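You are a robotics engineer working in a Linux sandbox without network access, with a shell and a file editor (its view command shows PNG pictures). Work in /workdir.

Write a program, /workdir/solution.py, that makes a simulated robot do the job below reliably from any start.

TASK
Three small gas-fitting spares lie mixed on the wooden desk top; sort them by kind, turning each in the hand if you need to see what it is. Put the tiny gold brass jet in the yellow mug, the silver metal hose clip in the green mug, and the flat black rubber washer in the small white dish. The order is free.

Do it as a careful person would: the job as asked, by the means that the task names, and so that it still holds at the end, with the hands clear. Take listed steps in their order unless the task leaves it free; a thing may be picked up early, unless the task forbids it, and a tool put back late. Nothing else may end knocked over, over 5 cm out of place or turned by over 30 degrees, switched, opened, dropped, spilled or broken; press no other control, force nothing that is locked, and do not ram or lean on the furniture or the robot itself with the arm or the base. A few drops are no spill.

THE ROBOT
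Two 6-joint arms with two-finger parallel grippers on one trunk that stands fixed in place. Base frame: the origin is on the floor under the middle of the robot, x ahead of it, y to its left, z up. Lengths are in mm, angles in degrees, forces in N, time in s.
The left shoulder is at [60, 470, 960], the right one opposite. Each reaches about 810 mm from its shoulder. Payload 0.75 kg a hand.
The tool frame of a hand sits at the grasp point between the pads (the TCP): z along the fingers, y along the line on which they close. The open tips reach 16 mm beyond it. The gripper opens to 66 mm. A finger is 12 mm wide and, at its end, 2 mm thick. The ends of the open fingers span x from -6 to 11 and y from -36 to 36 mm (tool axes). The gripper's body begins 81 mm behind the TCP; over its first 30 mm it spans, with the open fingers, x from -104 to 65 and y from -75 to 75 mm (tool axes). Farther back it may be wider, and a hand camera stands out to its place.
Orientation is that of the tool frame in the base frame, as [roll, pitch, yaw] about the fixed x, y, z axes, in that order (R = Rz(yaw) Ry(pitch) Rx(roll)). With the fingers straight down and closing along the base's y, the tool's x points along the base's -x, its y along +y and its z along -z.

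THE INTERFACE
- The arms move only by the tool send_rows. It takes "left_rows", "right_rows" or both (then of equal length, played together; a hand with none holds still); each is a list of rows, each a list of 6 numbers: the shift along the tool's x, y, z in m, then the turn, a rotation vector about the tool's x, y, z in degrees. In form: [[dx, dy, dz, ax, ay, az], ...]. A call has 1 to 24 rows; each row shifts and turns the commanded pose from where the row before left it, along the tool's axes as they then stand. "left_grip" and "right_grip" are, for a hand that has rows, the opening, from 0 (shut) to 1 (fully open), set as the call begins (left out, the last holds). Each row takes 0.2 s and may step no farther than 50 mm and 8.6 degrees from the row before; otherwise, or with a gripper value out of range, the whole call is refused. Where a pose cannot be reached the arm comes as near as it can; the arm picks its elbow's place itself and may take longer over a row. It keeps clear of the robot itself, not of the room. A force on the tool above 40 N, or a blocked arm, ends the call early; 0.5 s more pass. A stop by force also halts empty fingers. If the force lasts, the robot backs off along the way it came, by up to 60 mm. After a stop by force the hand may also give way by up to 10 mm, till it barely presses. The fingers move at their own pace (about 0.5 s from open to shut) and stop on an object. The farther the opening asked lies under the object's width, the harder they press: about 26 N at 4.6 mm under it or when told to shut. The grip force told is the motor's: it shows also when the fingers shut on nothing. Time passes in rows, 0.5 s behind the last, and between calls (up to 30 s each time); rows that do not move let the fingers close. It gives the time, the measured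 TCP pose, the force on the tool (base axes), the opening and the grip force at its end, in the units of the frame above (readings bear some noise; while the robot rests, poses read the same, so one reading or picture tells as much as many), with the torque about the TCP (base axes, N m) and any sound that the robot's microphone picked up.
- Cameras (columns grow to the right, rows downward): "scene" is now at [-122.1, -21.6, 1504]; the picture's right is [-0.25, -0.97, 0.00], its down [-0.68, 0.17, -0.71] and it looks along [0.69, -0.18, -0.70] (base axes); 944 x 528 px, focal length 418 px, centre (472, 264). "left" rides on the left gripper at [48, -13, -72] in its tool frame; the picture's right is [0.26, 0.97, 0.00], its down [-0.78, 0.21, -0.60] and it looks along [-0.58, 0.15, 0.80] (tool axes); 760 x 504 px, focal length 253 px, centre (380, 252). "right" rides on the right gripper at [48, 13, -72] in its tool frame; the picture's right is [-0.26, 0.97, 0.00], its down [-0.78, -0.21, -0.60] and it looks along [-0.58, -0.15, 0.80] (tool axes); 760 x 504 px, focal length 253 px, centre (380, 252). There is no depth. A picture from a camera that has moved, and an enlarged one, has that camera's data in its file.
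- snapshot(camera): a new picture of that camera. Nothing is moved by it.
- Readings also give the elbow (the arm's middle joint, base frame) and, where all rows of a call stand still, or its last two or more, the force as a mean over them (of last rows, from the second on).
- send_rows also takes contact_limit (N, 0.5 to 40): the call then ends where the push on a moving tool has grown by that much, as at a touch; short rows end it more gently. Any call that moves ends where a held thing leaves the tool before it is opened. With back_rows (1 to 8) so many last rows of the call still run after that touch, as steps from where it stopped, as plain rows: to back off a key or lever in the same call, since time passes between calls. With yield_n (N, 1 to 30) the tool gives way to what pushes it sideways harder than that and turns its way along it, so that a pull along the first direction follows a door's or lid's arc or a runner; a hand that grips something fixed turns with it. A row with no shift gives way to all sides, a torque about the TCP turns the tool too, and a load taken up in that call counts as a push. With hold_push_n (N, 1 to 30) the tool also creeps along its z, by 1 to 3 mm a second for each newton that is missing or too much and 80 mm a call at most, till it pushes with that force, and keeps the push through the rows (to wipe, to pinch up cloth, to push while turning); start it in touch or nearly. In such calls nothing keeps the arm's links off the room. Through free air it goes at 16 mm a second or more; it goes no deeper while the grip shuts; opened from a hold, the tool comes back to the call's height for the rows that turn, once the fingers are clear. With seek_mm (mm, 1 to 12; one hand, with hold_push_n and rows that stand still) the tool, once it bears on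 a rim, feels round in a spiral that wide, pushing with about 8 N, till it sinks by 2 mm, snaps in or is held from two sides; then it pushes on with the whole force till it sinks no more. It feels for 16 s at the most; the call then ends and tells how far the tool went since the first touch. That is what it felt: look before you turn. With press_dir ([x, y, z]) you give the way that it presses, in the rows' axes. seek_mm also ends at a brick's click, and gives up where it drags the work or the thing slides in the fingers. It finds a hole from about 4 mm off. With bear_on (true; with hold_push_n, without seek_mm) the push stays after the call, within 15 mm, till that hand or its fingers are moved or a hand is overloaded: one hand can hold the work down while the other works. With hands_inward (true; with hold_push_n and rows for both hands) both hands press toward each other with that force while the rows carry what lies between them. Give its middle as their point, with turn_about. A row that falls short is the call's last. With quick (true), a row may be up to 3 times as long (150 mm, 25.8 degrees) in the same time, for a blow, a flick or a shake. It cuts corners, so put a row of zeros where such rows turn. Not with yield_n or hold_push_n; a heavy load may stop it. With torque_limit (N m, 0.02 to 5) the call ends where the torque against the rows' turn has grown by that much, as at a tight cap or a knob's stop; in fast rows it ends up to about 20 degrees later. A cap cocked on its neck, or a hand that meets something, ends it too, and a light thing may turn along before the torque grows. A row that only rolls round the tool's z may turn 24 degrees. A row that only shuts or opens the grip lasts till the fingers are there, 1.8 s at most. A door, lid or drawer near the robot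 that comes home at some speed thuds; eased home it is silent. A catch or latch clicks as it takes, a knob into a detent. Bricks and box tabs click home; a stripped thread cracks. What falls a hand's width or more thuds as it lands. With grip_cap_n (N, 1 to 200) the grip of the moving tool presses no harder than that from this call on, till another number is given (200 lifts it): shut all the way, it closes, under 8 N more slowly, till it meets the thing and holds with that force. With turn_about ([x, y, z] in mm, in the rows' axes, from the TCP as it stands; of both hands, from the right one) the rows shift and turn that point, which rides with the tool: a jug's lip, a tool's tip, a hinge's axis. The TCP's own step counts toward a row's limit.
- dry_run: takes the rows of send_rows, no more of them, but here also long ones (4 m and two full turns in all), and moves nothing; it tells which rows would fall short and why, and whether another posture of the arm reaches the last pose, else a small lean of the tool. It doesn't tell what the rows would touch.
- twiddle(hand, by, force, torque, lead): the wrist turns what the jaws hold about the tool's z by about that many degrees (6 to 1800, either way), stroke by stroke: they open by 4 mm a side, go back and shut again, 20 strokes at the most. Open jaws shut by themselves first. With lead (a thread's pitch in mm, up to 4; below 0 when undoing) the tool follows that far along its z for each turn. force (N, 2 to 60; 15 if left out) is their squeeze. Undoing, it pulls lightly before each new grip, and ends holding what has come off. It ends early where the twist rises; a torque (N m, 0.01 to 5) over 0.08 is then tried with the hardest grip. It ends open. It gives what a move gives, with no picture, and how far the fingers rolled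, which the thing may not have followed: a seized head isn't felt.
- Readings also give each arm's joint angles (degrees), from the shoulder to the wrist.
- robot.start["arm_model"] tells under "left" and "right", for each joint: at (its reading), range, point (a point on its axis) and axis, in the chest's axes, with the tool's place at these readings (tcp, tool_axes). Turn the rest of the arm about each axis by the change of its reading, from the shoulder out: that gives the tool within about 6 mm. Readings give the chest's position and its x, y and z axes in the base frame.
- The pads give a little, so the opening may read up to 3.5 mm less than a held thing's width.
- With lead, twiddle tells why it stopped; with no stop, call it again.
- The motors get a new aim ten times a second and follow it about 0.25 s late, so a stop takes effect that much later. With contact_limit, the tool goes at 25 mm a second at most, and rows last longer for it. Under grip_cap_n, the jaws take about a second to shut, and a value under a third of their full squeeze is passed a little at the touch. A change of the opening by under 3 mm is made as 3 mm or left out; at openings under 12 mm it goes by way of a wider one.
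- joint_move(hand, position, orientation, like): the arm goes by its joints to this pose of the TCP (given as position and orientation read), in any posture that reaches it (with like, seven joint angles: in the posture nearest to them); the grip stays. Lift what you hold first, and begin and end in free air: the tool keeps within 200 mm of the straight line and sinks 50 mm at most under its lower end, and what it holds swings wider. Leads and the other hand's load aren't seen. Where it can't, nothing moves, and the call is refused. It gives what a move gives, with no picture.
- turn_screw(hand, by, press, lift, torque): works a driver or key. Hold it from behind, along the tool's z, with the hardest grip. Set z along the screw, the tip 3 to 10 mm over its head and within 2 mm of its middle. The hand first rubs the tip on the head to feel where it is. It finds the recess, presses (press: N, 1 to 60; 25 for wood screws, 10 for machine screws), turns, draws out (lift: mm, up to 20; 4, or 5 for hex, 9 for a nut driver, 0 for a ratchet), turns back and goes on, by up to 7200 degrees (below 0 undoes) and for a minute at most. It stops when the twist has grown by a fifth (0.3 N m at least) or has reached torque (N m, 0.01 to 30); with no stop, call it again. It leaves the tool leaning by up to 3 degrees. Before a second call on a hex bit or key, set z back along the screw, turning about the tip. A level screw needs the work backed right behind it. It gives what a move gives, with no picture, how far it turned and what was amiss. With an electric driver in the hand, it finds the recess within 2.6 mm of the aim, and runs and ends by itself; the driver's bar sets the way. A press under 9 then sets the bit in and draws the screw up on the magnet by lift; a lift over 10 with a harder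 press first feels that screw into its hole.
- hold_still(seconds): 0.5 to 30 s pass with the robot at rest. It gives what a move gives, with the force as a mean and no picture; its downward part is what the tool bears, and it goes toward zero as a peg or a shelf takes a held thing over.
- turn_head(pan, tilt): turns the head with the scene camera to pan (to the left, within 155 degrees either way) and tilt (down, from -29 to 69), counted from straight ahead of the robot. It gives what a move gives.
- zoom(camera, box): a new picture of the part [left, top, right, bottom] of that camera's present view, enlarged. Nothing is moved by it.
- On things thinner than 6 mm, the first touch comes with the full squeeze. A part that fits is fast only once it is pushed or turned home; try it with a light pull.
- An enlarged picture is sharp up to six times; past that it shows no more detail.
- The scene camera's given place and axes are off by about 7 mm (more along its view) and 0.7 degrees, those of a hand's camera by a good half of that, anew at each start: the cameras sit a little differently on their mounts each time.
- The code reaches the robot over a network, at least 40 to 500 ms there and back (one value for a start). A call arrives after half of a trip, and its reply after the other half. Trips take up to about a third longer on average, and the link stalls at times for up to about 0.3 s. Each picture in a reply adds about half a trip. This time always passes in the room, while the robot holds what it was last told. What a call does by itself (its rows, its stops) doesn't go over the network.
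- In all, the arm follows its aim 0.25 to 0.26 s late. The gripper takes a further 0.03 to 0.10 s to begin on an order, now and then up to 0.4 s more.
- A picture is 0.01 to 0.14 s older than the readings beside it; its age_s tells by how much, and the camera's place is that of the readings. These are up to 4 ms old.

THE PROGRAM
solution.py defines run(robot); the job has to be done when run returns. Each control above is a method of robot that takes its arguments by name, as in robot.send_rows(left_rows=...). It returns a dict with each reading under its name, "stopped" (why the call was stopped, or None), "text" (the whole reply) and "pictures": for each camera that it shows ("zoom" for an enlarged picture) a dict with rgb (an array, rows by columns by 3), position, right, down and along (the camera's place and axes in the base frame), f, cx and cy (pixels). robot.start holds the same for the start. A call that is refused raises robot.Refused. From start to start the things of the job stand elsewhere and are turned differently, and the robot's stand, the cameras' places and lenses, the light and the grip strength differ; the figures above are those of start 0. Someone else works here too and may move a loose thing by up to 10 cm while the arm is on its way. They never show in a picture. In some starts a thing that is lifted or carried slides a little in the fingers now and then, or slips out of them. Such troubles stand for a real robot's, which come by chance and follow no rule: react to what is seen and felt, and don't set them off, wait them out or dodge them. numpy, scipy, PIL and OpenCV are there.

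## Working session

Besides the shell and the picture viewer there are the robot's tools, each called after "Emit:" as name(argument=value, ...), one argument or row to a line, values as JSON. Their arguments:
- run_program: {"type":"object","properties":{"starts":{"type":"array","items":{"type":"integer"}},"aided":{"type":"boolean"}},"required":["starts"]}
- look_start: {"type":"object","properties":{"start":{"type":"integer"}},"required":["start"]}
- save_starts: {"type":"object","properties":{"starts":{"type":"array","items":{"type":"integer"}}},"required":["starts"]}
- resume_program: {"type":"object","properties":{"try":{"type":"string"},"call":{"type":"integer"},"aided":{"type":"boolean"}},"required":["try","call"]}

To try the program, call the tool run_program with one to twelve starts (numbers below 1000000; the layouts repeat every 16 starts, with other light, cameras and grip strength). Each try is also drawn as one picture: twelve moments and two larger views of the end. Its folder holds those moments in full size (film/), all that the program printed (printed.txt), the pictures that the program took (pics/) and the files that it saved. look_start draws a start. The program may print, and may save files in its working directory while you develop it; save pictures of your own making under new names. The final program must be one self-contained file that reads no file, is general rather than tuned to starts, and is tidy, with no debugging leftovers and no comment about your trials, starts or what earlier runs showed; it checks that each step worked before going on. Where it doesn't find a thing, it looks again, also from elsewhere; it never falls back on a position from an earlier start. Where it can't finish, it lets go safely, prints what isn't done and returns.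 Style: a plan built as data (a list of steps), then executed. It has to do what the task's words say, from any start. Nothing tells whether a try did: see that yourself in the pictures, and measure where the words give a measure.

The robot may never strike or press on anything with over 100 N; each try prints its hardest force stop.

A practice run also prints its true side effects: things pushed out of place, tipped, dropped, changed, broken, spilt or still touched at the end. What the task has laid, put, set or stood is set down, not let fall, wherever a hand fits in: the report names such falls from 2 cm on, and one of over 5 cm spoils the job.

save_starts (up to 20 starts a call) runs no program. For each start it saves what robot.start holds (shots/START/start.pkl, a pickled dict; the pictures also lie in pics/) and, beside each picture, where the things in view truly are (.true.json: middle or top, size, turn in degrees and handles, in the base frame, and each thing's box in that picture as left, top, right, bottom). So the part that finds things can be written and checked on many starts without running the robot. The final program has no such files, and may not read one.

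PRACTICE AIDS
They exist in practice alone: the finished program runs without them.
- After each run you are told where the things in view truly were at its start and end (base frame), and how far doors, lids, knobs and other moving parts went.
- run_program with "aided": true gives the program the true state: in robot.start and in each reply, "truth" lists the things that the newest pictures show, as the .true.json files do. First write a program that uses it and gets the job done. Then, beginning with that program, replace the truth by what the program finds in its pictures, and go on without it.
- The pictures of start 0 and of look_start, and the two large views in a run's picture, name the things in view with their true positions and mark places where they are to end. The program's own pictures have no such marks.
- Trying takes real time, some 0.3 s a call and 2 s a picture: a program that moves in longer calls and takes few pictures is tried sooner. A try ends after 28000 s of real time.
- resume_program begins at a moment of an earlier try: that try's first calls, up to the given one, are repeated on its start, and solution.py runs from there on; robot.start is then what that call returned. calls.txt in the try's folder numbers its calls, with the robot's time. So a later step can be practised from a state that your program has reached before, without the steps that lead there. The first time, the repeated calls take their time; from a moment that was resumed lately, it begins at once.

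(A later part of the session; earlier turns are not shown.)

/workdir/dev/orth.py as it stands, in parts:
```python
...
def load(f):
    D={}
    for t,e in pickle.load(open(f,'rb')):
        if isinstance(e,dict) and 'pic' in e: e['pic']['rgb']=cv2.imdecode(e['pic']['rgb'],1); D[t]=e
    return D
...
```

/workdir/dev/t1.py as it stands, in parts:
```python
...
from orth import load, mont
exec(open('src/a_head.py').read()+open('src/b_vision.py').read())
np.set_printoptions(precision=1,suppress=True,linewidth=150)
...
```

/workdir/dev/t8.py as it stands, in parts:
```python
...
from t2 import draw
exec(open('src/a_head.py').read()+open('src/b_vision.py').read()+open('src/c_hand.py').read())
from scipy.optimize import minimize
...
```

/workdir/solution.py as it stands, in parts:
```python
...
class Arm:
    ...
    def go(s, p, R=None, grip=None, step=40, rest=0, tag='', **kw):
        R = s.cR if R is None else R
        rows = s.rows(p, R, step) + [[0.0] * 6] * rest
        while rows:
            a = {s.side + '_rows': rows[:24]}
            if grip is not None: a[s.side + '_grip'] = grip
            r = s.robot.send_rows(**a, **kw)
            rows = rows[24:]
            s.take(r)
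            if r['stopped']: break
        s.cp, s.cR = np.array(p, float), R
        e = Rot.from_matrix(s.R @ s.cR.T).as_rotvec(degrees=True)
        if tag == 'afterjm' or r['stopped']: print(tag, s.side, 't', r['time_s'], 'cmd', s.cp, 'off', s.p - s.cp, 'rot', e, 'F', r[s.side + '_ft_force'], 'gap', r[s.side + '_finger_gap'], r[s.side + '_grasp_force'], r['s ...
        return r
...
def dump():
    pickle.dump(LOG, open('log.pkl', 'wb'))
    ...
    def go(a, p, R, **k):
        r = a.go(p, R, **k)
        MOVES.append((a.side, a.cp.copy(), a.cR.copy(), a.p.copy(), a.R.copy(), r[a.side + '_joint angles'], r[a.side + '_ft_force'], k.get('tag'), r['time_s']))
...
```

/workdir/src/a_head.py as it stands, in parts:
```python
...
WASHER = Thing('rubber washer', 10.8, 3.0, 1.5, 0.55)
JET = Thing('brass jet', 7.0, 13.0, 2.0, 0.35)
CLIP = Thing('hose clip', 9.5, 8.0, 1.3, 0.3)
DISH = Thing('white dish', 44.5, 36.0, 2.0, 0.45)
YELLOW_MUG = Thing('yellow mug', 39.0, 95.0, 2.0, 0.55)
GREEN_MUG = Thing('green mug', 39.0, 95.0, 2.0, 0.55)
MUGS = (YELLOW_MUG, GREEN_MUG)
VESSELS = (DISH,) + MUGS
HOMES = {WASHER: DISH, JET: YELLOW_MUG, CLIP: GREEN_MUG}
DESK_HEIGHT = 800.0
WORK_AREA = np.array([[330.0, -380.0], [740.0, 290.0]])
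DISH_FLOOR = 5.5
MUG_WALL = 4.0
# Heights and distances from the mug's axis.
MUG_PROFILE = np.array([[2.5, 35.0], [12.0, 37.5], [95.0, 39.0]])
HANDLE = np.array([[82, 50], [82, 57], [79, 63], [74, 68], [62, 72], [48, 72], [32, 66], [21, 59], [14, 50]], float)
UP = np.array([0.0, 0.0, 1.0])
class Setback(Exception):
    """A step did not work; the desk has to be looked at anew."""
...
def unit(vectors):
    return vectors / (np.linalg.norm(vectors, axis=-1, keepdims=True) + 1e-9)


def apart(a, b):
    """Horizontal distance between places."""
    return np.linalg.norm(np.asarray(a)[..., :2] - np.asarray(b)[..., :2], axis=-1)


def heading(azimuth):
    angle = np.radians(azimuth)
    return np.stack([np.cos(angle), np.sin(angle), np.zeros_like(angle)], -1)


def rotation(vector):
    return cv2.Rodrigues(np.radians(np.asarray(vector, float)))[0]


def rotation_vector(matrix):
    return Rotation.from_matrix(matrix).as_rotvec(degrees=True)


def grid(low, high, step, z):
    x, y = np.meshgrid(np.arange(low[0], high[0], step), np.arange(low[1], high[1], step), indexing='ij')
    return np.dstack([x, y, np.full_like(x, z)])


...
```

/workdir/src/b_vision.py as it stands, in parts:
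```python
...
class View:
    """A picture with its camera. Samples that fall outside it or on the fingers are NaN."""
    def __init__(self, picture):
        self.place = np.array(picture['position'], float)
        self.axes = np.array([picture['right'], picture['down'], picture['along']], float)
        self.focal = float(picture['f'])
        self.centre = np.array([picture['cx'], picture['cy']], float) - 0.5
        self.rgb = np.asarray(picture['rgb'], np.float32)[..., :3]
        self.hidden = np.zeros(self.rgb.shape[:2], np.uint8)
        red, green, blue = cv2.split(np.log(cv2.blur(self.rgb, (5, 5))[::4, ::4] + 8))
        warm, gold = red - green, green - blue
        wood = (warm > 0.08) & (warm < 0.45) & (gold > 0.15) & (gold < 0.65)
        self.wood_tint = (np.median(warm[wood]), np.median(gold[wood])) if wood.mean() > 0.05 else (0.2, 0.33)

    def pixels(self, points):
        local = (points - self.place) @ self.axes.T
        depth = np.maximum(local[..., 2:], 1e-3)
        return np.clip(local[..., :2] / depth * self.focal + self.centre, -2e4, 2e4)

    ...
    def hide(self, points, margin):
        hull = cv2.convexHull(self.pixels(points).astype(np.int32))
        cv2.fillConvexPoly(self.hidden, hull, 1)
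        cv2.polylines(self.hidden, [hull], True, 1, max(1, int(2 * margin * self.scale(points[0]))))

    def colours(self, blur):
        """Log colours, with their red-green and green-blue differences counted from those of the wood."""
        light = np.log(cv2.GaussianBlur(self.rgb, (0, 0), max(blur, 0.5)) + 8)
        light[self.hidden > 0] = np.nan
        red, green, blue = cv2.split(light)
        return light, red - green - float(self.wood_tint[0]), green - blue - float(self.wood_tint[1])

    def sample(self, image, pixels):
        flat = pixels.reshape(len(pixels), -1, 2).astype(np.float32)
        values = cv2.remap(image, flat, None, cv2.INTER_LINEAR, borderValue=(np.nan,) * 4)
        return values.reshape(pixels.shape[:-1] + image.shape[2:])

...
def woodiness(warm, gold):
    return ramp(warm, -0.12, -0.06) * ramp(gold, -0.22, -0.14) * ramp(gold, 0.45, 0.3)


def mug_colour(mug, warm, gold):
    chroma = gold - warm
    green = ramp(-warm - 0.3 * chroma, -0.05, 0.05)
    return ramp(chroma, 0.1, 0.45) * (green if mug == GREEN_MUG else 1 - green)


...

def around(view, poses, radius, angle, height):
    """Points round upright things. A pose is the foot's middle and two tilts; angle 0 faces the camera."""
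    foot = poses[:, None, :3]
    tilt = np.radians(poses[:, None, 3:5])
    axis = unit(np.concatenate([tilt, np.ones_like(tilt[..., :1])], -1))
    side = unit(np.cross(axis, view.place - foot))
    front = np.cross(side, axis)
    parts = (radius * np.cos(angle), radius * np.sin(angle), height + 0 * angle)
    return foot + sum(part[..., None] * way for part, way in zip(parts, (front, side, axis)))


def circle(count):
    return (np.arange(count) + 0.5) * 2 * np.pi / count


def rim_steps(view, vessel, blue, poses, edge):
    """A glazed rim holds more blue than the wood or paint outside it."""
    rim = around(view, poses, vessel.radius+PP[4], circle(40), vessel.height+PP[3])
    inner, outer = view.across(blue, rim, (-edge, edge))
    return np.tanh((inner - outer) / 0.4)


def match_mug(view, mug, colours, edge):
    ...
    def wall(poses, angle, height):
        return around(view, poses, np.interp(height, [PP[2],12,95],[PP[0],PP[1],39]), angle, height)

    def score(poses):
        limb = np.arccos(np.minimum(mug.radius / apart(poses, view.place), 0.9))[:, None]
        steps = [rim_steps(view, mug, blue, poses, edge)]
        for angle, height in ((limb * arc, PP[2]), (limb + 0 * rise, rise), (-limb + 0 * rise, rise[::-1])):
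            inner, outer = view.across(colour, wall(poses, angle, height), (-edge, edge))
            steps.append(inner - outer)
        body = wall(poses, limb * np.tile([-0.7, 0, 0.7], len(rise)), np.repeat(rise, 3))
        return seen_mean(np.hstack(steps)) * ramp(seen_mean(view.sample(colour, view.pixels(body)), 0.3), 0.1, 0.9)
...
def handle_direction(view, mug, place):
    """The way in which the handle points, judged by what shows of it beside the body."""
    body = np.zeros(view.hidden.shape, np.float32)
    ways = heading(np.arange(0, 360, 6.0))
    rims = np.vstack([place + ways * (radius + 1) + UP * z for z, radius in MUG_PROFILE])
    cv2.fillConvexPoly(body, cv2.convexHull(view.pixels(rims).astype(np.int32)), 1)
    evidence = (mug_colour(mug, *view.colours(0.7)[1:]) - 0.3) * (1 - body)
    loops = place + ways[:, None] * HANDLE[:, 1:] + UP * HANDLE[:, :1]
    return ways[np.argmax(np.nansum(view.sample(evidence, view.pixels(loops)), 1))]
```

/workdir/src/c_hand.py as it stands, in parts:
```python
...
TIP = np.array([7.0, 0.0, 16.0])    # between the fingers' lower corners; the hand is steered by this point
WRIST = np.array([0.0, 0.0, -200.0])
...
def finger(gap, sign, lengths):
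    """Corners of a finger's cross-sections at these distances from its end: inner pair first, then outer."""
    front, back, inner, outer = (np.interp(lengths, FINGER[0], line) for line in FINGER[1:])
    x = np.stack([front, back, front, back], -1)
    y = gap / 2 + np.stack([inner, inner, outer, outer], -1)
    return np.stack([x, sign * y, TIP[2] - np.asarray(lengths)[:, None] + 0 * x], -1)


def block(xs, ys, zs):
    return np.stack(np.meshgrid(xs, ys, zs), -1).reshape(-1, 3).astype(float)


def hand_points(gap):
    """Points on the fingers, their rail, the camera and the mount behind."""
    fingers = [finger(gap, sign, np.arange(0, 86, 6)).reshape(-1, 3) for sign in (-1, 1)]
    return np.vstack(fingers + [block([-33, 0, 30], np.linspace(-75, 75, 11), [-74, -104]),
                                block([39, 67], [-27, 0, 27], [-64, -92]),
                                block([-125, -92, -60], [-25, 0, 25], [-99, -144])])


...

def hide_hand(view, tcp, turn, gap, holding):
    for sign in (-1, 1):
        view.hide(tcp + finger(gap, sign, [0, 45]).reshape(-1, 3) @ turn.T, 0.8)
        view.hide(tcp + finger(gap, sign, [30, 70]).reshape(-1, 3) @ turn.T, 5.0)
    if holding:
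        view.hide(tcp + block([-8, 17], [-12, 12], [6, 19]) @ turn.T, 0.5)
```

View /tmp/m.png

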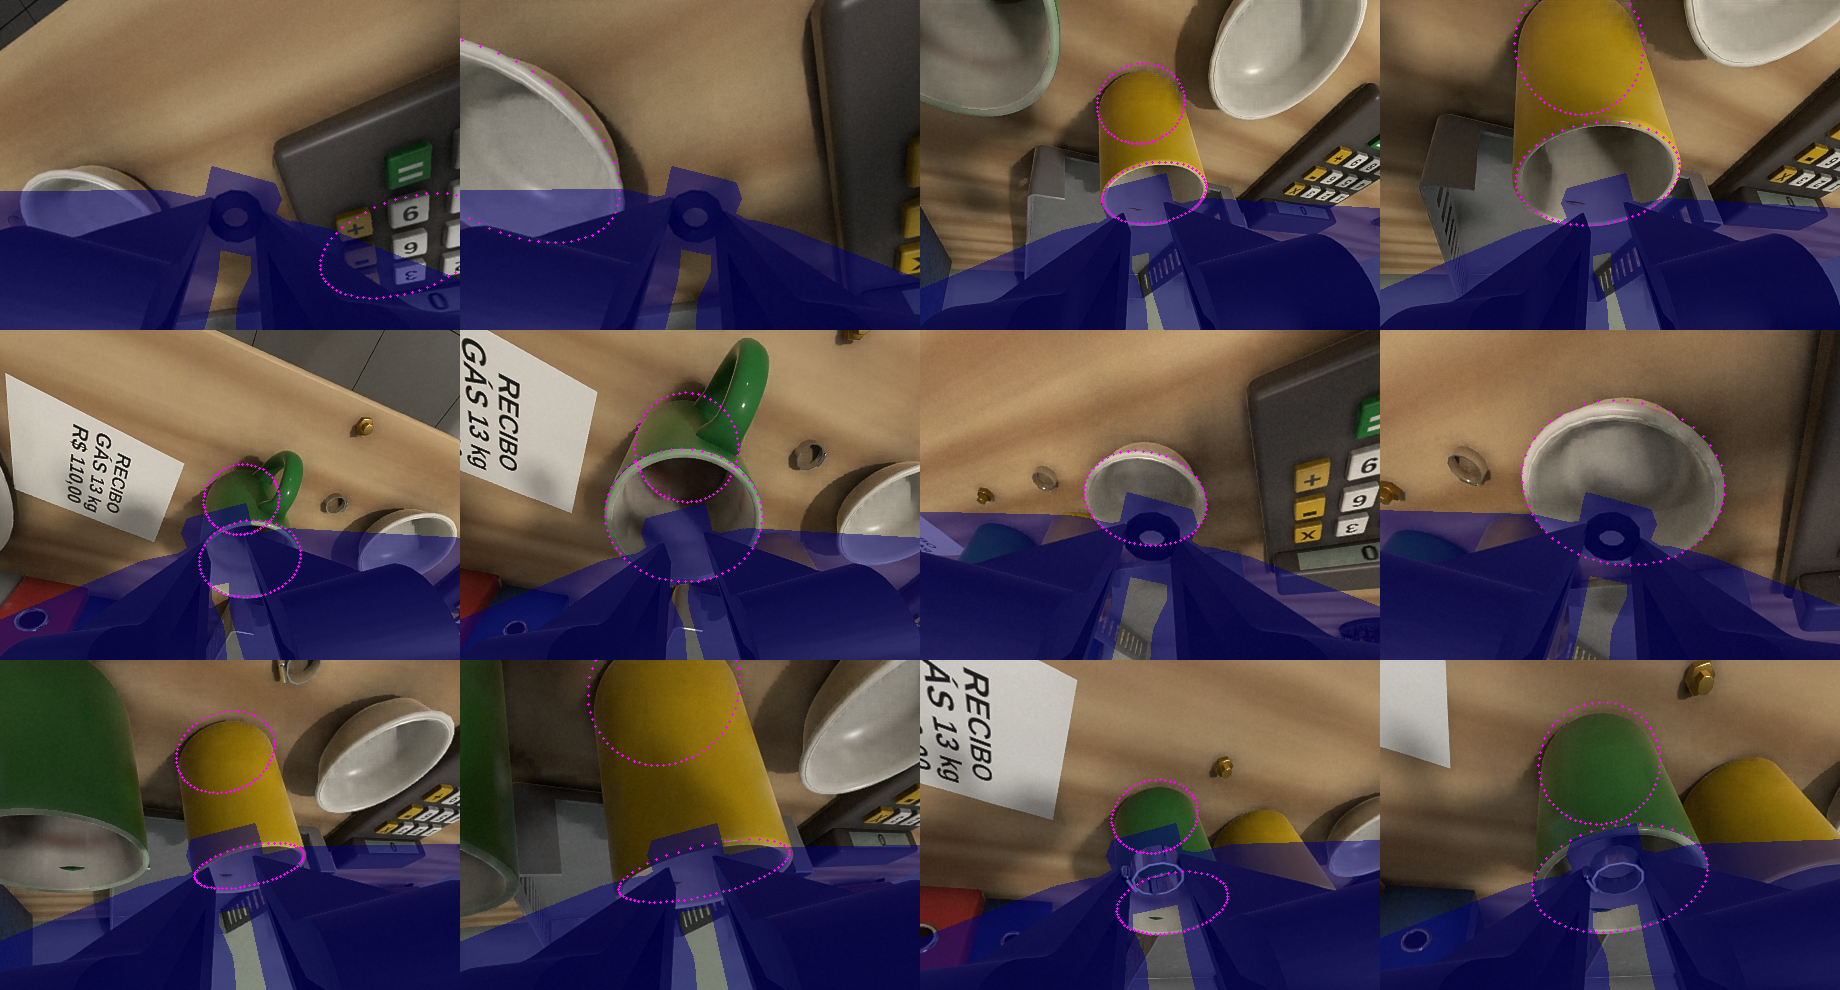

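```bash
cd /workdir; python3 - <<'E'
s=open('src/b_vision.py').read()
s=s.replace("vessel.radius+PP[4], circle(40), vessel.height+PP[3]","vessel.radius, circle(40), vessel.height")
s=s.replace("np.interp(height, [PP[2],12,95],[PP[0],PP[1],39])","np.interp(height, *MUG_PROFILE.T)").replace("(limb * arc, PP[2])","(limb * arc, MUG_PROFILE[0, 0])")
s=s.replace('''def around(view''','''def cylinder(place, radius, height):
    ring = place + radius * heading(np.arange(0, 360, 15.0))
    return np.vstack([ring, ring + UP * height])


def around(view''')
s=s.replace('''    rims = np.vstack([place + ways * (radius + 1) + UP * z for z, radius in MUG_PROFILE])
''','''    rims = np.vstack([place + ways * (radius + 1) + UP * height for height, radius in MUG_PROFILE])
''')
open('src/b_vision.py','w').write(s)
s=open('src/a_head.py').read()
s=s.replace("44.5, 36.0, 2.0, 0.45","46.2, 35.5, 2.0, 0.55").replace("39.0, 95.0, 2.0, 0.55","39.2, 95.0, 2.0, 0.35").replace("[95.0, 39.0]","[95.0, 39.2]")
s=s.replace("MUG_WALL = 4.0\n","RIM_WIDTH = 4.0\nCLUTTER_HEIGHT = 32.0\nSAFE_HEIGHT = 122.0    # fingertips at this height over the desk pass over the mugs\nSTAND_OFF = 36.0       # a vessel is first looked at from this far outside its rim\nATTEMPTS = 7\n")
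open('src/a_head.py','w').write(s)
s=open('src/c_hand.py').read()
s=s[:s.index("def hide_hand")]
open('src/c_hand.py','w').write(s)
E
cat > src/d_arm.py <<'E'
# ---------------------------------------------------------------- moving

Pose = namedtuple('Pose', 'tip turn')


def posture(azimuth, lean):
    """Fingers down, leaning out toward the azimuth, closing along a level line; the camera is on the near side."""
    return rotation([0, 0, azimuth]) @ rotation([0, -lean, 0]) @ np.diag([-1.0, 1.0, -1.0])


def between(start, end, shares):
    twist = rotation_vector(end.turn @ start.turn.T)
    return [Pose(start.tip + share * (end.tip - start.tip), rotation(share * twist) @ start.turn) for share in shares]


def placed(points, pose):
    """Tool-frame points in the base frame."""
    return pose.tip + (points - TIP) @ pose.turn.T


def zoom_on(robot, camera, pixels, size):
    """The most enlarged picture that holds these pixels."""
    size = np.array(size, float)
    low, high = np.clip(pixels.min(0), 0, size), np.clip(pixels.max(0), 0, size)
    half = size / 2 * np.clip(((high - low) / size).max(), 1 / 6, 1)
    middle = np.clip((low + high) / 2, half, size - half)
    box = [int(round(value)) for value in np.r_[middle - half, middle + half]]
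    return View(robot.zoom(camera=camera, box=box)['pictures']['zoom'])


class Arm:
    """Drives one arm joint by joint, so that each joint's friction can be allowed for."""

    JOINTS = [0, 1, 3, 4, 5, 6]
    # How far each joint's command leads it while it turns down (first row) or up; refined with every move.
    LEAD = np.array([[-0.2, -2.0, -0.6, -0.65, -0.5, -0.2], [0.2, 0.4, 0.85, -0.2, 0.4, 0.3]])
    REACH = 595.0
    STRAIGHTEST_ELBOW = 20.0
    OPENING = 66.0

    def __init__(self, robot, side):
        self.robot, self.side = robot, side
        model, chest = robot.start['arm_model'][side], np.array(robot.start['chest position'])
        self.axes, self.zero, self.range = (np.array(model[key])[self.JOINTS] for key in ('axis', 'at', 'range'))
        self.range[2, 0] = self.STRAIGHTEST_ELBOW
        self.pivots = np.array(model['point'])[self.JOINTS] + chest
        self.shoulder = self.pivots[1]
        turn = np.array(model['tool_axes']).T
        self.home = Pose(model['tcp'] + chest + turn @ TIP, Rotation.from_matrix(turn).as_matrix())
        self.lead = self.LEAD.copy()
        self.load = None
        self.read(robot.start)
        self.command, self.in_step = self.joints, False
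        self.lens = View(robot.start['pictures'][side])
        self.lens.place = TIP + (self.lens.place - self.pose.tip) @ self.pose.turn
        self.lens.axes = self.lens.axes @ self.pose.turn
        self.lens_error, self.lens_match = np.zeros(3), 0.0

    def forward(self, joints):
        """The hand's pose at these joint angles, and how it changes with each of them."""
        turn, shift, axes, pivots = np.eye(3), np.zeros(3), [], []
        for axis, pivot, angle in zip(self.axes, self.pivots, joints - self.zero):
            axes.append(turn @ axis)
            pivots.append(turn @ pivot + shift)
            swing = rotation(axes[-1] * angle)
            turn, shift = swing @ turn, swing @ (shift - pivots[-1]) + pivots[-1]
        tip = turn @ self.home.tip + shift
        slopes = np.hstack([np.radians(np.cross(axes, tip - pivots)), axes]).T
        return Pose(tip, turn @ self.home.turn), slopes

    def solve(self, pose, joints):
        for _ in range(20):
            reached, slopes = self.forward(joints)
            error = np.r_[pose.tip - reached.tip, rotation_vector(pose.turn @ reached.turn.T)]
            if np.abs(error).max() < 0.01:
                break
            step = np.linalg.solve(slopes.T @ slopes + 1e-4 * np.eye(6), slopes.T @ error)
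            joints = np.clip(joints + step / max(1, np.abs(step).max() / 15), *self.range.T)
        return joints

    def read(self, reply):
        turn = Rotation.from_euler('xyz', reply[self.side + '_orientation'], degrees=True).as_matrix()
        self.pose = Pose(reply[self.side + '_position'] + turn @ TIP, turn)
        self.gap = reply[self.side + '_finger_gap']
        self.joints = self.solve(self.pose, np.array(reply[self.side + '_joint angles'])[self.JOINTS])

    def azimuth(self, place):
        return float(np.degrees(np.arctan2(place[1] - self.shoulder[1], place[0] - self.shoulder[0])))

    def reaches(self, pose, spare_reach=0.0):
        return np.linalg.norm(placed(WRIST, pose) - self.shoulder) < self.REACH - spare_reach

    def least_lean(self, tip, azimuth=None, lean=0.0):
        """The hand has to lean outward to get to far places."""
        azimuth = self.azimuth(tip) if azimuth is None else azimuth
        while lean < 65 and not self.reaches(Pose(tip, posture(azimuth, lean))):
            lean += 1
        return lean

    def pose_at(self, tip, lean, azimuth=None):
        azimuth = self.azimuth(tip) if azimuth is None else azimuth
        return Pose(tip, posture(azimuth, self.least_lean(tip, azimuth, lean)))

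    def rows_to(self, command):
        old, new = self.forward(self.command)[0], self.forward(command)[0]
        angle = np.linalg.norm(rotation_vector(old.turn.T @ new.turn))
        count = int(max(np.linalg.norm(placed(0, new) - placed(0, old)) / 45, angle / 8)) + 1
        poses = between(old, new, np.linspace(0, 1, count + 1))
        self.command = command
        return [np.r_[(placed(0, b) - placed(0, a)) @ a.turn / 1000, rotation_vector(a.turn.T @ b.turn)].tolist()
                for a, b in zip(poses, poses[1:])]

    def send(self, rows, opening=None):
        grip = {} if opening is None else {self.side + '_grip': float(np.clip(opening / self.OPENING, 0, 1))}
        for first in range(0, len(rows), 24):
            reply = self.robot.send_rows(**{self.side + '_rows': rows[first:first + 24]}, **grip)
            self.read(reply)
            if reply['stopped']:
                self.command, self.in_step = self.joints + self.lead.mean(0), False
            if self.load is not None and self.gap < 1.5:
                self.load = None
                raise Setback('it slipped out of the fingers')
            if reply['stopped']:
                raise Setback('the arm was stopped: ' + str(reply['stopped']))

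    def move(self, pose, pace=35.0, opening=None, free=True):
        """Straight to a pose, easing in and out; pace is the greatest step per row."""
        start = self.joints
        angle = np.linalg.norm(rotation_vector(pose.turn @ self.pose.turn.T))
        count = int(1.5 * max(np.linalg.norm(pose.tip - self.pose.tip), 5 * angle) / pace) + 2
        goal, aim, way, lead, rows = start, start, np.zeros(6), self.command - start, []
        for point in between(self.pose, pose, (1 - np.cos(np.linspace(0, np.pi, count + 1)[1:])) / 2):
            goal = self.solve(point, goal)
            turning = (np.abs(goal - aim) > 0.05) | (way * (goal - aim) > 0)
            way, aim = np.where(turning, np.sign(goal - aim), way), np.where(turning, goal, aim)
            lead = np.select([way < 0, way > 0], self.lead, lead)
            rows += self.rows_to(aim + lead)
        self.send(rows + [[0.0] * 6], opening)
        if free:
            self.learn(way, self.joints - start)

    def learn(self, way, moved):
        lead = self.command - self.joints
        for row, sign in enumerate((-1, 1)):
            shown = (way == sign) & ((np.abs(moved) > 0.1) | (sign * (lead - self.lead[row]) > 0))
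            self.lead[row] += 0.8 * shown * (lead - self.lead[row])
        leeway = 0.8 + 0.4 * (self.LEAD[1] - self.LEAD[0])
        self.lead = np.clip(self.lead, self.LEAD - leeway, self.LEAD + leeway)

    def settle(self, pose, within, pace=12.0):
        for _ in range(4):
            self.move(pose, pace)
            if np.linalg.norm(self.pose.tip - pose.tip) < within:
                return

    def rise_to(self, height, pace=25.0):
        tip, (x, y, z) = self.pose.tip, self.pose.turn[:, 1]
        if tip[2] < height:
            lean = np.degrees(np.arccos(min(1.0, -self.pose.turn[2, 2])))
            self.move(self.pose_at(np.r_[tip[:2], height], lean, np.degrees(np.arctan2(-x, y))), pace)

    def touch_down(self, pose, lowest):
        """Sink from a pose in short steps until the hand stays behind, then take the pressure off."""
        tip = pose.tip
        while tip[2] > lowest:
            before, tip = self.pose.tip[2], tip - 3.5 * UP
            self.move(Pose(tip, pose.turn), 4.0, free=False)
            if self.pose.tip[2] - tip[2] > 3.5 and before - self.pose.tip[2] < 1.8:
                self.send(self.rows_to(self.joints + self.lead.mean(0)))
                return self.pose.tip[2]
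        raise Setback('no surface was felt')

    def open_to(self, opening):
        self.load = None
        self.send([[0.0] * 6] * 2, opening)

    def park(self):
        """Out of the head camera's view and clear of the other arm."""
        pose = self.pose_at(self.shoulder + [200, -0.28 * self.shoulder[1], 115], 0)
        if np.linalg.norm(self.pose.tip - pose.tip) > 40:
            self.move(pose, 42.0)
        if not self.in_step:
            joints = self.solve(pose, self.joints)
            angles = Rotation.from_matrix(pose.turn).as_euler('xyz', degrees=True)
            self.read(self.robot.joint_move(hand=self.side, position=placed(0, pose).tolist(),
                                            orientation=angles.tolist(), like=np.insert(joints, 2, 0).tolist()))
            self.command, self.in_step = joints, True

    def look(self, points=None):
        """A picture from the hand with the fingers masked: wide, or enlarged to hold these points and the tips."""
        fingers = [finger(self.gap, sign, [0, 18, 45]) for sign in (-1, 1)]
        if points is None:
            view = View(self.robot.snapshot(camera=self.side)['pictures'][self.side])
        else:
            ends = np.vstack([part[:2].reshape(-1, 3) for part in fingers])
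            local = np.vstack([TIP + (points - self.pose.tip) @ self.pose.turn, ends]) - self.lens_error
            view = zoom_on(self.robot, self.side, self.lens.pixels(local), self.lens.hidden.shape[::-1])
        view.place, view.axes = placed(self.lens.place, self.pose), self.lens.axes @ self.pose.turn.T
        if points is not None and self.load is None:
            error, match = camera_error(view, placed(0, self.pose), self.pose.turn, self.gap)
            if match > max(self.lens_match, 0.4):
                self.lens_error, self.lens_match = error, match
        view.place = view.place + self.pose.turn @ self.lens_error
        for part, sign in zip(fingers, (-1, 1)):
            view.hide(placed(part.reshape(-1, 3), self.pose), 0.4)
            view.hide(placed(block([-25, 23], sign * (self.gap / 2 + np.array([4, 27])), [-29, -54]), self.pose), 0.4)
        if self.load is not None:
            view.hide(placed(self.load, self.pose), 1.0)
        return view


E
cat > src/e_desk.py <<'E'
# ---------------------------------------------------------------- the desk as the head camera shows it

def find(view, thing, low, high, level):
    """The thing's place on the desk between two corners, or None."""
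    step = 5.0 if thing in VESSELS else thing.edge
    sighting = search(view, thing, grid(low, high, step, level).reshape(-1, 3), step)
    return sighting.place if sighting.match >= thing.sure else None


def find_near(view, thing, place, span):
    return find(view, thing, place - span, place + span, place[2])


def outside(sideways, above):
    """Distance from an upright body, given the distances from its side and its top."""
    return np.hypot(np.maximum(sideways, 0), np.maximum(above, 0)) + np.minimum(np.maximum(sideways, above), 0)


class Desk:
    """Where the things stand and where the wood is bare."""

    CELL = 3.0

    def __init__(self, view, level):
        self.level, self.places, self.handles = level, {}, {}
        self.cells = grid(*WORK_AREA, self.CELL, level)
        self.bare, self.painted, self.light = self.surface(view)
        self.add(view, VESSELS)

    def surface(self, view):
        light, warm, gold = view.colours(1.5)
        maps = (woodiness(warm, gold), sum(mug_colour(mug, warm, gold) for mug in MUGS), light[..., 0].copy())
        wood, paint, red = (view.sample(image, view.pixels(self.cells)) for image in maps)
        return wood > 0.5, paint > 0.9, red

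    def add(self, view, things):
        """Look in a picture for those of these things whose place is not yet known."""
        for thing in things:
            if thing in HOMES:
                for known, place in self.places.items():
                    view.hide(cylinder(place, known.radius, known.height), 1.0)
            place = None if thing in self.places else find(view, thing, *WORK_AREA, self.level)
            if place is not None:
                self.places[thing] = place
                if thing in MUGS:
                    self.handles[thing] = handle_direction(view, thing, place)

    def has_changed(self, view, spare):
        """Has the spare or a vessel been moved? What the arm covers in the picture tells nothing."""
        bare, painted, light = self.surface(view)
        kernel = np.ones((5, 5), np.uint8)
        was_bare, was_covered = (cv2.erode(mask.astype(np.uint8), kernel) > 0 for mask in (self.bare, ~self.bare))
        lit = light > np.median(self.light[self.bare]) - 0.6
        if ((was_covered & bare & lit) | (was_bare & painted)).sum() * self.CELL ** 2 > 500:
            return True
        place = find_near(view, spare, self.places[spare], 50)
        return place is not None and apart(place, self.places[spare]) > 8

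    def room(self, spare):
        """Gives, for any points, how far bare wood extends round them once this spare is taken away."""
        bare = self.bare.copy()
        for thing in HOMES:
            if thing in self.places:
                bare[apart(self.cells, self.places[thing]) < (24 if thing == spare else 12)] = thing == spare
        bare = cv2.medianBlur(bare.astype(np.uint8), 3)
        room = (cv2.distanceTransform(bare, cv2.DIST_L2, 5) - cv2.distanceTransform(1 - bare, cv2.DIST_L2, 5))

        def at(points):
            index = np.clip(np.rint((points[..., :2] - WORK_AREA[0]) / self.CELL), 0, np.array(bare.shape) - 1)
            return room[index[..., 0].astype(int), index[..., 1].astype(int)] * self.CELL
        return at

    def clearance(self, points, room=None, inside=None):
        """Least distance of these points from the vessels and, with room, from whatever else lies about."""
        height = points[..., 2] - self.level
        gaps = [outside(room(points), height - CLUTTER_HEIGHT)] if room else []
        for vessel in VESSELS:
            if vessel in self.places:
                sideways = apart(points, self.places[vessel]) - vessel.radius
                if vessel == inside:
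                    sideways = np.maximum(sideways, -RIM_WIDTH - sideways)
                gaps.append(outside(sideways, height - vessel.height))
        for mug, way in self.handles.items():
            gaps += [outside(apart(points, self.places[mug] + way * out) - 9, height - 86) for out in (52, 67)]
        return float(np.min(gaps)) if gaps else np.inf

    def way_to(self, arm, start, goal, stand_off, room):
        """A turning point and an end short of the goal, such that whatever slips on the way lands on bare wood."""
        turns = self.cells[::6, ::6].reshape(-1, 3)
        ends = goal + unit(turns - goal) * stand_off
        share = np.linspace(0, 1, 12)[:, None, None]
        track = np.vstack([start + share * (turns - start), turns + share * (ends - turns)])
        facing = unit(goal - ends) @ heading(arm.azimuth(goal))
        cost = apart(start, turns) + apart(turns, ends) + 30 * np.maximum(30 - room(track), 0).mean(0) - 60 * facing
        return turns[np.argmin(cost)], ends[np.argmin(cost)]

    def free_spot(self, arms, room):
        """A roomy place that all these arms reach."""
        spots = self.cells[::3, ::3].reshape(-1, 3)
        stretch = np.max([apart(spots, arm.shoulder) for arm in arms], 0)
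        crowding = np.max([130 - apart(spots, place) for thing, place in self.places.items() if thing in VESSELS]
                          + [np.zeros(len(spots))], 0)
        return spots[np.argmin(stretch + 8 * np.maximum(40 - room(spots), 0) + crowding)]


E
cat > src/f_job.py <<'E'
# ---------------------------------------------------------------- choosing how to take and to let go

Grasp = namedtuple('Grasp', 'arm azimuth lean')
OPENINGS = {WASHER: 37.0, JET: 30.0, CLIP: 39.0}
HELD_GAPS = {WASHER: (1.5, 24.0), JET: (4.0, 17.0), CLIP: (4.0, 28.0)}


def grasp_pose(spare, place, azimuth, lean, height=0.0):
    """The pose that holds the spare in the middle of the pads' lowest part, or one backed off along the fingers."""
    turn = posture(azimuth, lean)
    lead = 5 * max(0.0, 1 - lean / (40 if spare == WASHER else 65))
    return Pose(place - lead * heading(azimuth) + turn[:, 2] * height / turn[2, 2], turn)


def lean_into(arm, vessel, place):
    return arm.least_lean(place + UP * (vessel.height + 10))


def serves(arm, arms, vessel, place):
    """Can this arm get into the vessel, or at least as well as the other one?"""
    return lean_into(arm, vessel, place) <= max(36 if vessel == DISH else 48,
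                                                min(lean_into(other, vessel, place) for other in arms))


def choose_grasp(desk, arms, spare):
    place, vessel, room = desk.places[spare], HOMES[spare], desk.room(spare)
    hand, options = hand_points(OPENINGS[spare]), []
    for arm in arms:
        onward = 0.2 * lean_into(arm, vessel, desk.places[vessel])
        if not serves(arm, arms, vessel, desk.places[vessel]):
            onward += 16
        for swivel in range(-90, 91, 15):
            azimuth = arm.azimuth(place) + swivel
            for lean in range(0, 44, 3):
                poses = [grasp_pose(spare, place, azimuth, lean, height) for height in (0, 20, 45, 80, SAFE_HEIGHT)]
                if all(arm.reaches(pose, 6) for pose in poses):
                    clearance = desk.clearance(np.array([placed(hand, pose) for pose in poses]), room)
                    cost = 0.4 * abs(lean - 8) + max(lean - 26, 0) + 0.08 * abs(swivel) + 2.5 * max(16 - clearance, 0)
                    options.append((cost + onward, Grasp(arm, azimuth, lean)))
    if not options:
        raise Setback('it lies out of reach')
    return min(options, key=lambda option: option[0])[1]


def choose_release(desk, arm, vessel, held_lean):
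    """Poses over the vessel's mouth and as deep inside it as the opening fingers fit, in the desk's frame."""
    place, hand = desk.places[vessel], np.vstack([hand_points(arm.gap + 7), arm.load])
    depths = [vessel.height - DISH_FLOOR] if vessel == DISH else np.arange(40, -21, -4)
    options = []
    for swivel in (-20, 0, 20):
        azimuth = arm.azimuth(place) + swivel
        least = arm.least_lean(place + UP * (vessel.height + 10), azimuth, 5)
        for lean in least + np.arange(0, 21, 5):
            turn = posture(azimuth, lean)
            inward = -UP if vessel == DISH else turn[:, 2] / -turn[2, 2]
            for ahead in np.arange(-21, 13, 3):
                mouth = place + UP * vessel.height + ahead * heading(azimuth)
                for depth in depths:
                    poses = [Pose(mouth + inward * way, turn) for way in np.linspace(min(-14, depth), depth, 4)]
                    clearance = desk.clearance(np.array([placed(hand, pose) for pose in poses]), inside=vessel)
                    if clearance > 6:
                        break
                astray = apart(placed(arm.load, poses[-1]).mean(0), place)
                cost = (-depth + 5 * max(7 - clearance, 0) + 0.05 * abs(swivel) + 0.4 * astray + 3 * max(astray - 14, 0)
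                        + (0.3 * abs(lean - held_lean) if vessel == DISH else 0.1 * lean)
                        + 100 * (not all(arm.reaches(pose) for pose in poses)))
                options.append((cost, poses[0], poses[-1]))
    return min(options, key=lambda option: option[0])[1:]


# ---------------------------------------------------------------- the job

class Sorter:
    def __init__(self, robot):
        self.robot = robot
        self.arms = [Arm(robot, side) for side in ('left', 'right')]
        self.level = DESK_HEIGHT
        self.head = self.desk = self.grasp = None
        self.offset = np.zeros(3)    # from the head camera's places to those of the arm at work
        self.sorted, self.over_mouth, self.mirages = set(), set(), []

    def head_view(self, low, high, height):
        corners = block([low[0], high[0]], [low[1], high[1]], [self.level, self.level + height])
        view = zoom_on(self.robot, 'scene', self.head.pixels(corners), self.head.hidden.shape[::-1])
        for place in self.mirages:
            view.hide(cylinder(place, 8, 8), 1.0)
        return view

    def withdraw(self):
        for arm in self.arms:
            arm.rise_to(self.level + SAFE_HEIGHT + 15)
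            arm.park()

    def survey(self, wanted):
        """Map the desk. What is wanted and not seen at once is sought in closer pictures."""
        self.withdraw()
        if self.head is None:
            sight = np.r_[WORK_AREA.mean(0), self.level] - self.robot.start['pictures']['scene']['position']
            self.robot.turn_head(pan=float(np.degrees(np.arctan2(sight[1], sight[0]))),
                                 tilt=float(np.degrees(np.arcsin(-unit(sight)[2]))))
            self.head = View(self.robot.snapshot(camera='scene')['pictures']['scene'])
        view = self.head_view(*WORK_AREA, 70)
        self.desk = Desk(view, self.level)
        self.desk.add(view, HOMES)
        for low in grid(WORK_AREA[0], WORK_AREA[1] - 100, 210, 0).reshape(-1, 3):
            if any(thing not in self.desk.places for thing in wanted):
                self.desk.add(self.head_view(low - 15, low + 235, 15), wanted)
        self.sorted -= set(self.desk.places)

    def sweep(self, wanted):
        """Seek with the hand cameras, which see behind the vessels too."""
        for spot in block([450, 600], [-260, -110, 30, 170], [self.level + 160]):
            if all(thing in self.desk.places for thing in wanted):
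                break
            arm = min(self.arms, key=lambda arm: apart(arm.shoulder, spot))
            for other in self.arms:
                if other is not arm:
                    other.park()
            arm.move(arm.pose_at(spot, 20), opening=Arm.OPENING)
            self.desk.add(arm.look(), wanted)
        self.withdraw()

    def locate(self, spare):
        wanted = [HOMES[spare], spare]
        self.survey(wanted)
        if spare not in self.desk.places and spare in self.over_mouth:
            self.sorted.add(spare)
            return
        self.sweep(wanted)
        for thing in wanted:
            if thing not in self.desk.places:
                raise Setback(f'the {thing.name} is not to be seen')
        self.over_mouth.discard(spare)
        self.grasp = choose_grasp(self.desk, self.arms, spare)

    def aim(self, spare, place, height):
        arm, azimuth, lean = self.grasp
        while lean < 46 and not arm.reaches(grasp_pose(spare, place, azimuth, lean, height)):
            lean += 1
        return grasp_pose(spare, place, azimuth, lean, height)

    def sight_spare(self, spare, place, span):
        view = self.grasp.arm.look(cylinder(place, span + 1.5 * spare.radius, spare.height))
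        return view, find_near(view, spare, place, span)

    def approach(self, spare):
        """Come down on the spare by stages, correcting the aim from a picture at each."""
        arm, surveyed = self.grasp.arm, self.desk.places[spare]
        arm.move(self.aim(spare, surveyed, SAFE_HEIGHT + 5), opening=OPENINGS[spare])
        if self.desk.has_changed(self.head_view(*WORK_AREA, 70), spare):
            raise Setback('something on the desk was moved')
        _, place = self.sight_spare(spare, surveyed, 45)
        if place is None:
            self.mirages.append(surveyed)
            raise Setback('the hand camera does not show it')
        for height in (SAFE_HEIGHT - 10, 75, 42, 18):
            arm.settle(self.aim(spare, place, height), 5, 15)
            if height < 100:
                _, place = self.sight_spare(spare, place, 10 + 0.12 * height)
            if place is None:
                raise Setback('it is no longer under the fingers')
        self.offset = place - surveyed

    def land(self, spare):
        """Stand the fingertips on the desk on either side of the spare."""
        arm, place, levelling = self.grasp.arm, self.desk.places[spare] + self.offset, np.eye(3)
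        forward, height = heading(self.grasp.azimuth), 11.0
        across = np.cross(UP, forward)
        if spare == WASHER:
            view, place = self.sight_spare(spare, place, 10)
            if place is None:
                raise Setback('it is no longer under the fingers')
            roll = np.degrees(measure(view, spare, place).axis @ across)
            levelling = rotation(-np.clip(roll, -7, 7) * forward)
        for _ in range(5):
            tip, turn = self.aim(spare, place, 0)
            above = Pose(tip + height * UP, levelling @ turn)
            arm.settle(above, 1.5, 8)
            place[2] = arm.touch_down(above, self.level - 25)
            if abs(place[2] - self.level) > 18:
                raise Setback('the hand met something other than the desk')
            _, place = self.sight_spare(spare, place, 12)
            if place is None:
                raise Setback('it is no longer between the fingers')
            error = self.aim(spare, place, 0).tip - arm.pose.tip
            if abs(error @ forward) < 1.8 and abs(error @ across) < 3.5:
                self.offset = place - self.desk.places[spare]
                return
            height = 5.0
            arm.move(Pose(arm.pose.tip + height * UP, above.turn), 5, free=False)
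        raise Setback('the fingers could not be set round it')

    def grip(self, spare):
        arm, place = self.grasp.arm, self.desk.places[spare] + self.offset
        arm.open_to(0)
        least, most = HELD_GAPS[spare]
        if not least < arm.gap < most:
            arm.open_to(OPENINGS[spare])
            raise Setback('the fingers did not close on it')
        foot = (place - arm.pose.tip) * [1, 1, 0]
        arm.load = (TIP + cylinder(foot, spare.radius + 1, spare.height) @ arm.pose.turn) - [0, foot @ arm.pose.turn[:, 1], 0]
        arm.move(Pose(arm.pose.tip + 25 * UP, arm.pose.turn), 8)

    def travel(self, spare, goal, stand_off, lean, height):
        """Carry the spare toward a place on the desk, as low as the things in the way allow."""
        arm, desk = self.grasp.arm, self.desk
        hand = hand_points(arm.gap)
        start = np.r_[(arm.pose.tip - self.offset)[:2], self.level]
        turn, end = desk.way_to(arm, start, goal, stand_off, desk.room(spare))
        for height in (height, SAFE_HEIGHT):
            first = Pose(start + UP * height, arm.pose.turn)
            poses = [arm.pose_at(turn + UP * height, (lean + self.grasp.lean) / 2), arm.pose_at(end + UP * height, lean)]
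            path = [pose for leg in zip([first] + poses, poses) for pose in between(*leg, np.linspace(0, 1, 10))]
            if desk.clearance(np.array([placed(hand, pose) for pose in path])) > 22:
                break
        arm.rise_to(self.level + self.offset[2] + height)
        for pose in poses:
            arm.move(Pose(pose.tip + self.offset, pose.turn), 28)

    def set_down(self, spare, arms):
        arm = self.grasp.arm
        spot = self.desk.free_spot(arms, self.desk.room(spare))
        self.travel(spare, spot, 0, self.grasp.lean, 55)
        above = arm.pose_at(spot + self.offset + 12 * UP, self.grasp.lean)
        arm.settle(above, 3)
        arm.touch_down(above, self.level - 25)
        arm.open_to(OPENINGS[spare])

    def sight_vessel(self, vessel, span):
        """Measure the vessel from the hand; gives how far its rim lies from where it was thought to, or None."""
        expected = self.desk.places[vessel] + self.offset
        view = self.grasp.arm.look()
        place = find_near(view, vessel, expected, span)
        if place is None:
            return None
        fit = measure(view, vessel, place)
        return fit.place + (fit.axis - UP) * vessel.height - expected

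    def carry(self, spare):
        """Bring the spare before its vessel, or to the other arm if only that one reaches the vessel."""
        arm, vessel = self.grasp.arm, HOMES[spare]
        for _ in range(4):
            if not serves(arm, self.arms, vessel, self.desk.places[vessel]):
                self.set_down(spare, self.arms)
                raise Setback('it was put down for the other hand')
            self.travel(spare, self.desk.places[vessel], vessel.radius + STAND_OFF, 35, vessel.height + 22)
            error = self.sight_vessel(vessel, 110)
            if error is not None and np.linalg.norm(error) < 30:
                self.offset = self.offset + error
                return
            moved = Desk(self.head_view(*WORK_AREA, 70), self.level)
            if vessel not in moved.places and error is None:
                break
            self.desk.places.update(moved.places)
            self.desk.handles.update(moved.handles)
            if vessel not in moved.places:
                self.desk.places[vessel] = self.desk.places[vessel] + error * [1, 1, 0]
        raise Setback(f'the {vessel.name} is not where it was')

    def put(self, spare):
        """Lower the spare into its vessel and let go."""
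        arm, vessel = self.grasp.arm, HOMES[spare]
        entry, deepest = choose_release(self.desk, arm, vessel, self.grasp.lean)

        def shifted(pose):
            return Pose(pose.tip + self.offset, pose.turn)

        self.over_mouth.add(spare)
        arm.move(Pose(shifted(entry).tip + 6 * UP, entry.turn), 20)
        error = self.sight_vessel(vessel, 25)
        if error is None or np.linalg.norm(error) > 20:
            raise Setback(f'the {vessel.name} is not where it was')
        self.offset = self.offset + error
        arm.settle(shifted(entry), 2.5)
        if vessel == DISH:
            above = Pose(shifted(deepest).tip + 8 * UP, deepest.turn)
            arm.settle(above, 3, 8)
            arm.touch_down(above, above.tip[2] - 25)
        else:
            arm.move(shifted(deepest), 8, free=False)
        view = arm.look()
        place = find_near(view, vessel, self.desk.places[vessel] + self.offset, 20)
        if place is None or apart(placed(arm.load, arm.pose).mean(0), place) > vessel.radius - 12:
            arm.move(shifted(entry), 10, free=False)
            raise Setback(f'the fingers are not in the {vessel.name}')
        arm.open_to(arm.gap + 9)
        arm.move(shifted(entry), 10, free=False)

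    def confirm(self, spare):
        """The washer has to show in the dish; what went into a mug has to be gone from the fingers."""
        arm, vessel = self.grasp.arm, HOMES[spare]
        if vessel == DISH:
            floor = self.desk.places[vessel] + self.offset + UP * DISH_FLOOR
            if self.sight_spare(spare, floor, 30)[1] is None:
                raise Setback('it does not show in the dish')
        else:
            arm.open_to(0)
            if arm.gap > 1.5:
                arm.open_to(OPENINGS[spare])
                raise Setback('it stuck to the fingers')
        self.sorted.add(spare)

    def recover(self, spare):
        """After a setback, put down whatever is still held."""
        for arm in self.arms:
            if arm.load is not None:
                self.set_down(spare, [arm])


Step = namedtuple('Step', 'action spare')
ACTIONS = (Sorter.locate, Sorter.approach, Sorter.land, Sorter.grip, Sorter.carry, Sorter.put, Sorter.confirm)
PLAN = [Step(action, spare) for spare in HOMES for action in ACTIONS]


def execute(sorter, plan):
    """One pass through the plan. After a setback, the rest of that spare's steps wait for the next pass."""
    waiting = set()
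    for action, spare in plan:
        if spare in sorter.sorted or spare in waiting:
            continue
        try:
            action(sorter, spare)
        except (Setback, sorter.robot.Refused) as trouble:
            print(f'{spare.name}: {trouble}')
            waiting.add(spare)
            try:
                sorter.recover(spare)
            except (Setback, sorter.robot.Refused) as trouble:
                print(f'{spare.name}: {trouble}')


def run(robot):
    sorter = Sorter(robot)
    for _ in range(ATTEMPTS):
        execute(sorter, PLAN)
        if len(sorter.sorted) == len(HOMES):
            sorter.survey([])
            if len(sorter.sorted) == len(HOMES):
                break
    sorter.withdraw()
    for spare, vessel in HOMES.items():
        print(f'{"Done" if spare in sorter.sorted else "NOT DONE"}: {spare.name} into the {vessel.name}')
E
cat > dev/wrap.py <<'E'


# ================= DEV INSTRUMENTATION =================
import pickle as _pk, time as _tm, traceback as _tb
np.set_printoptions(precision=1, suppress=True, linewidth=170)
_LOG, _NOTES = [], []
def _note(*a): _NOTES.append(' '.join(str(x) for x in a))
class _Rec:
    def __init__(s, robot): s._r = robot; s.start = robot.start; s.Refused = robot.Refused; s.n = 0; s.t = 0; _LOG.append(('start', {}, s._pack(robot.start)))
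    def _pack(s, r):
        r = dict(r); r['pictures'] = {k: dict(c, rgb=cv2.imencode('.png', c['rgb'])[1]) for k, c in (r.get('pictures') or {}).items()}
        return r
    def __getattr__(s, name):
        f = getattr(s._r, name)
        def call(**k):
            r = f(**k); s.n += 1; s.t = r.get('time_s', s.t); _LOG.append((name, k, s._pack(r)))
            if r.get('stopped'): _note('  STOPPED', r['stopped'])
            if 'heard' in r['text']: _note('  ', r['text'][r['text'].index('heard'):][:40].replace('\n', ' '))
            if r.get('pictures'): _note('  [pic call %d %s]' % (len(_LOG) - 1, name))
            return r
        return call
_move = Arm.move
def _m(s, pose, pace=35.0, opening=None, free=True):
    p0 = s.pose.tip; _move(s, pose, pace, opening, free)
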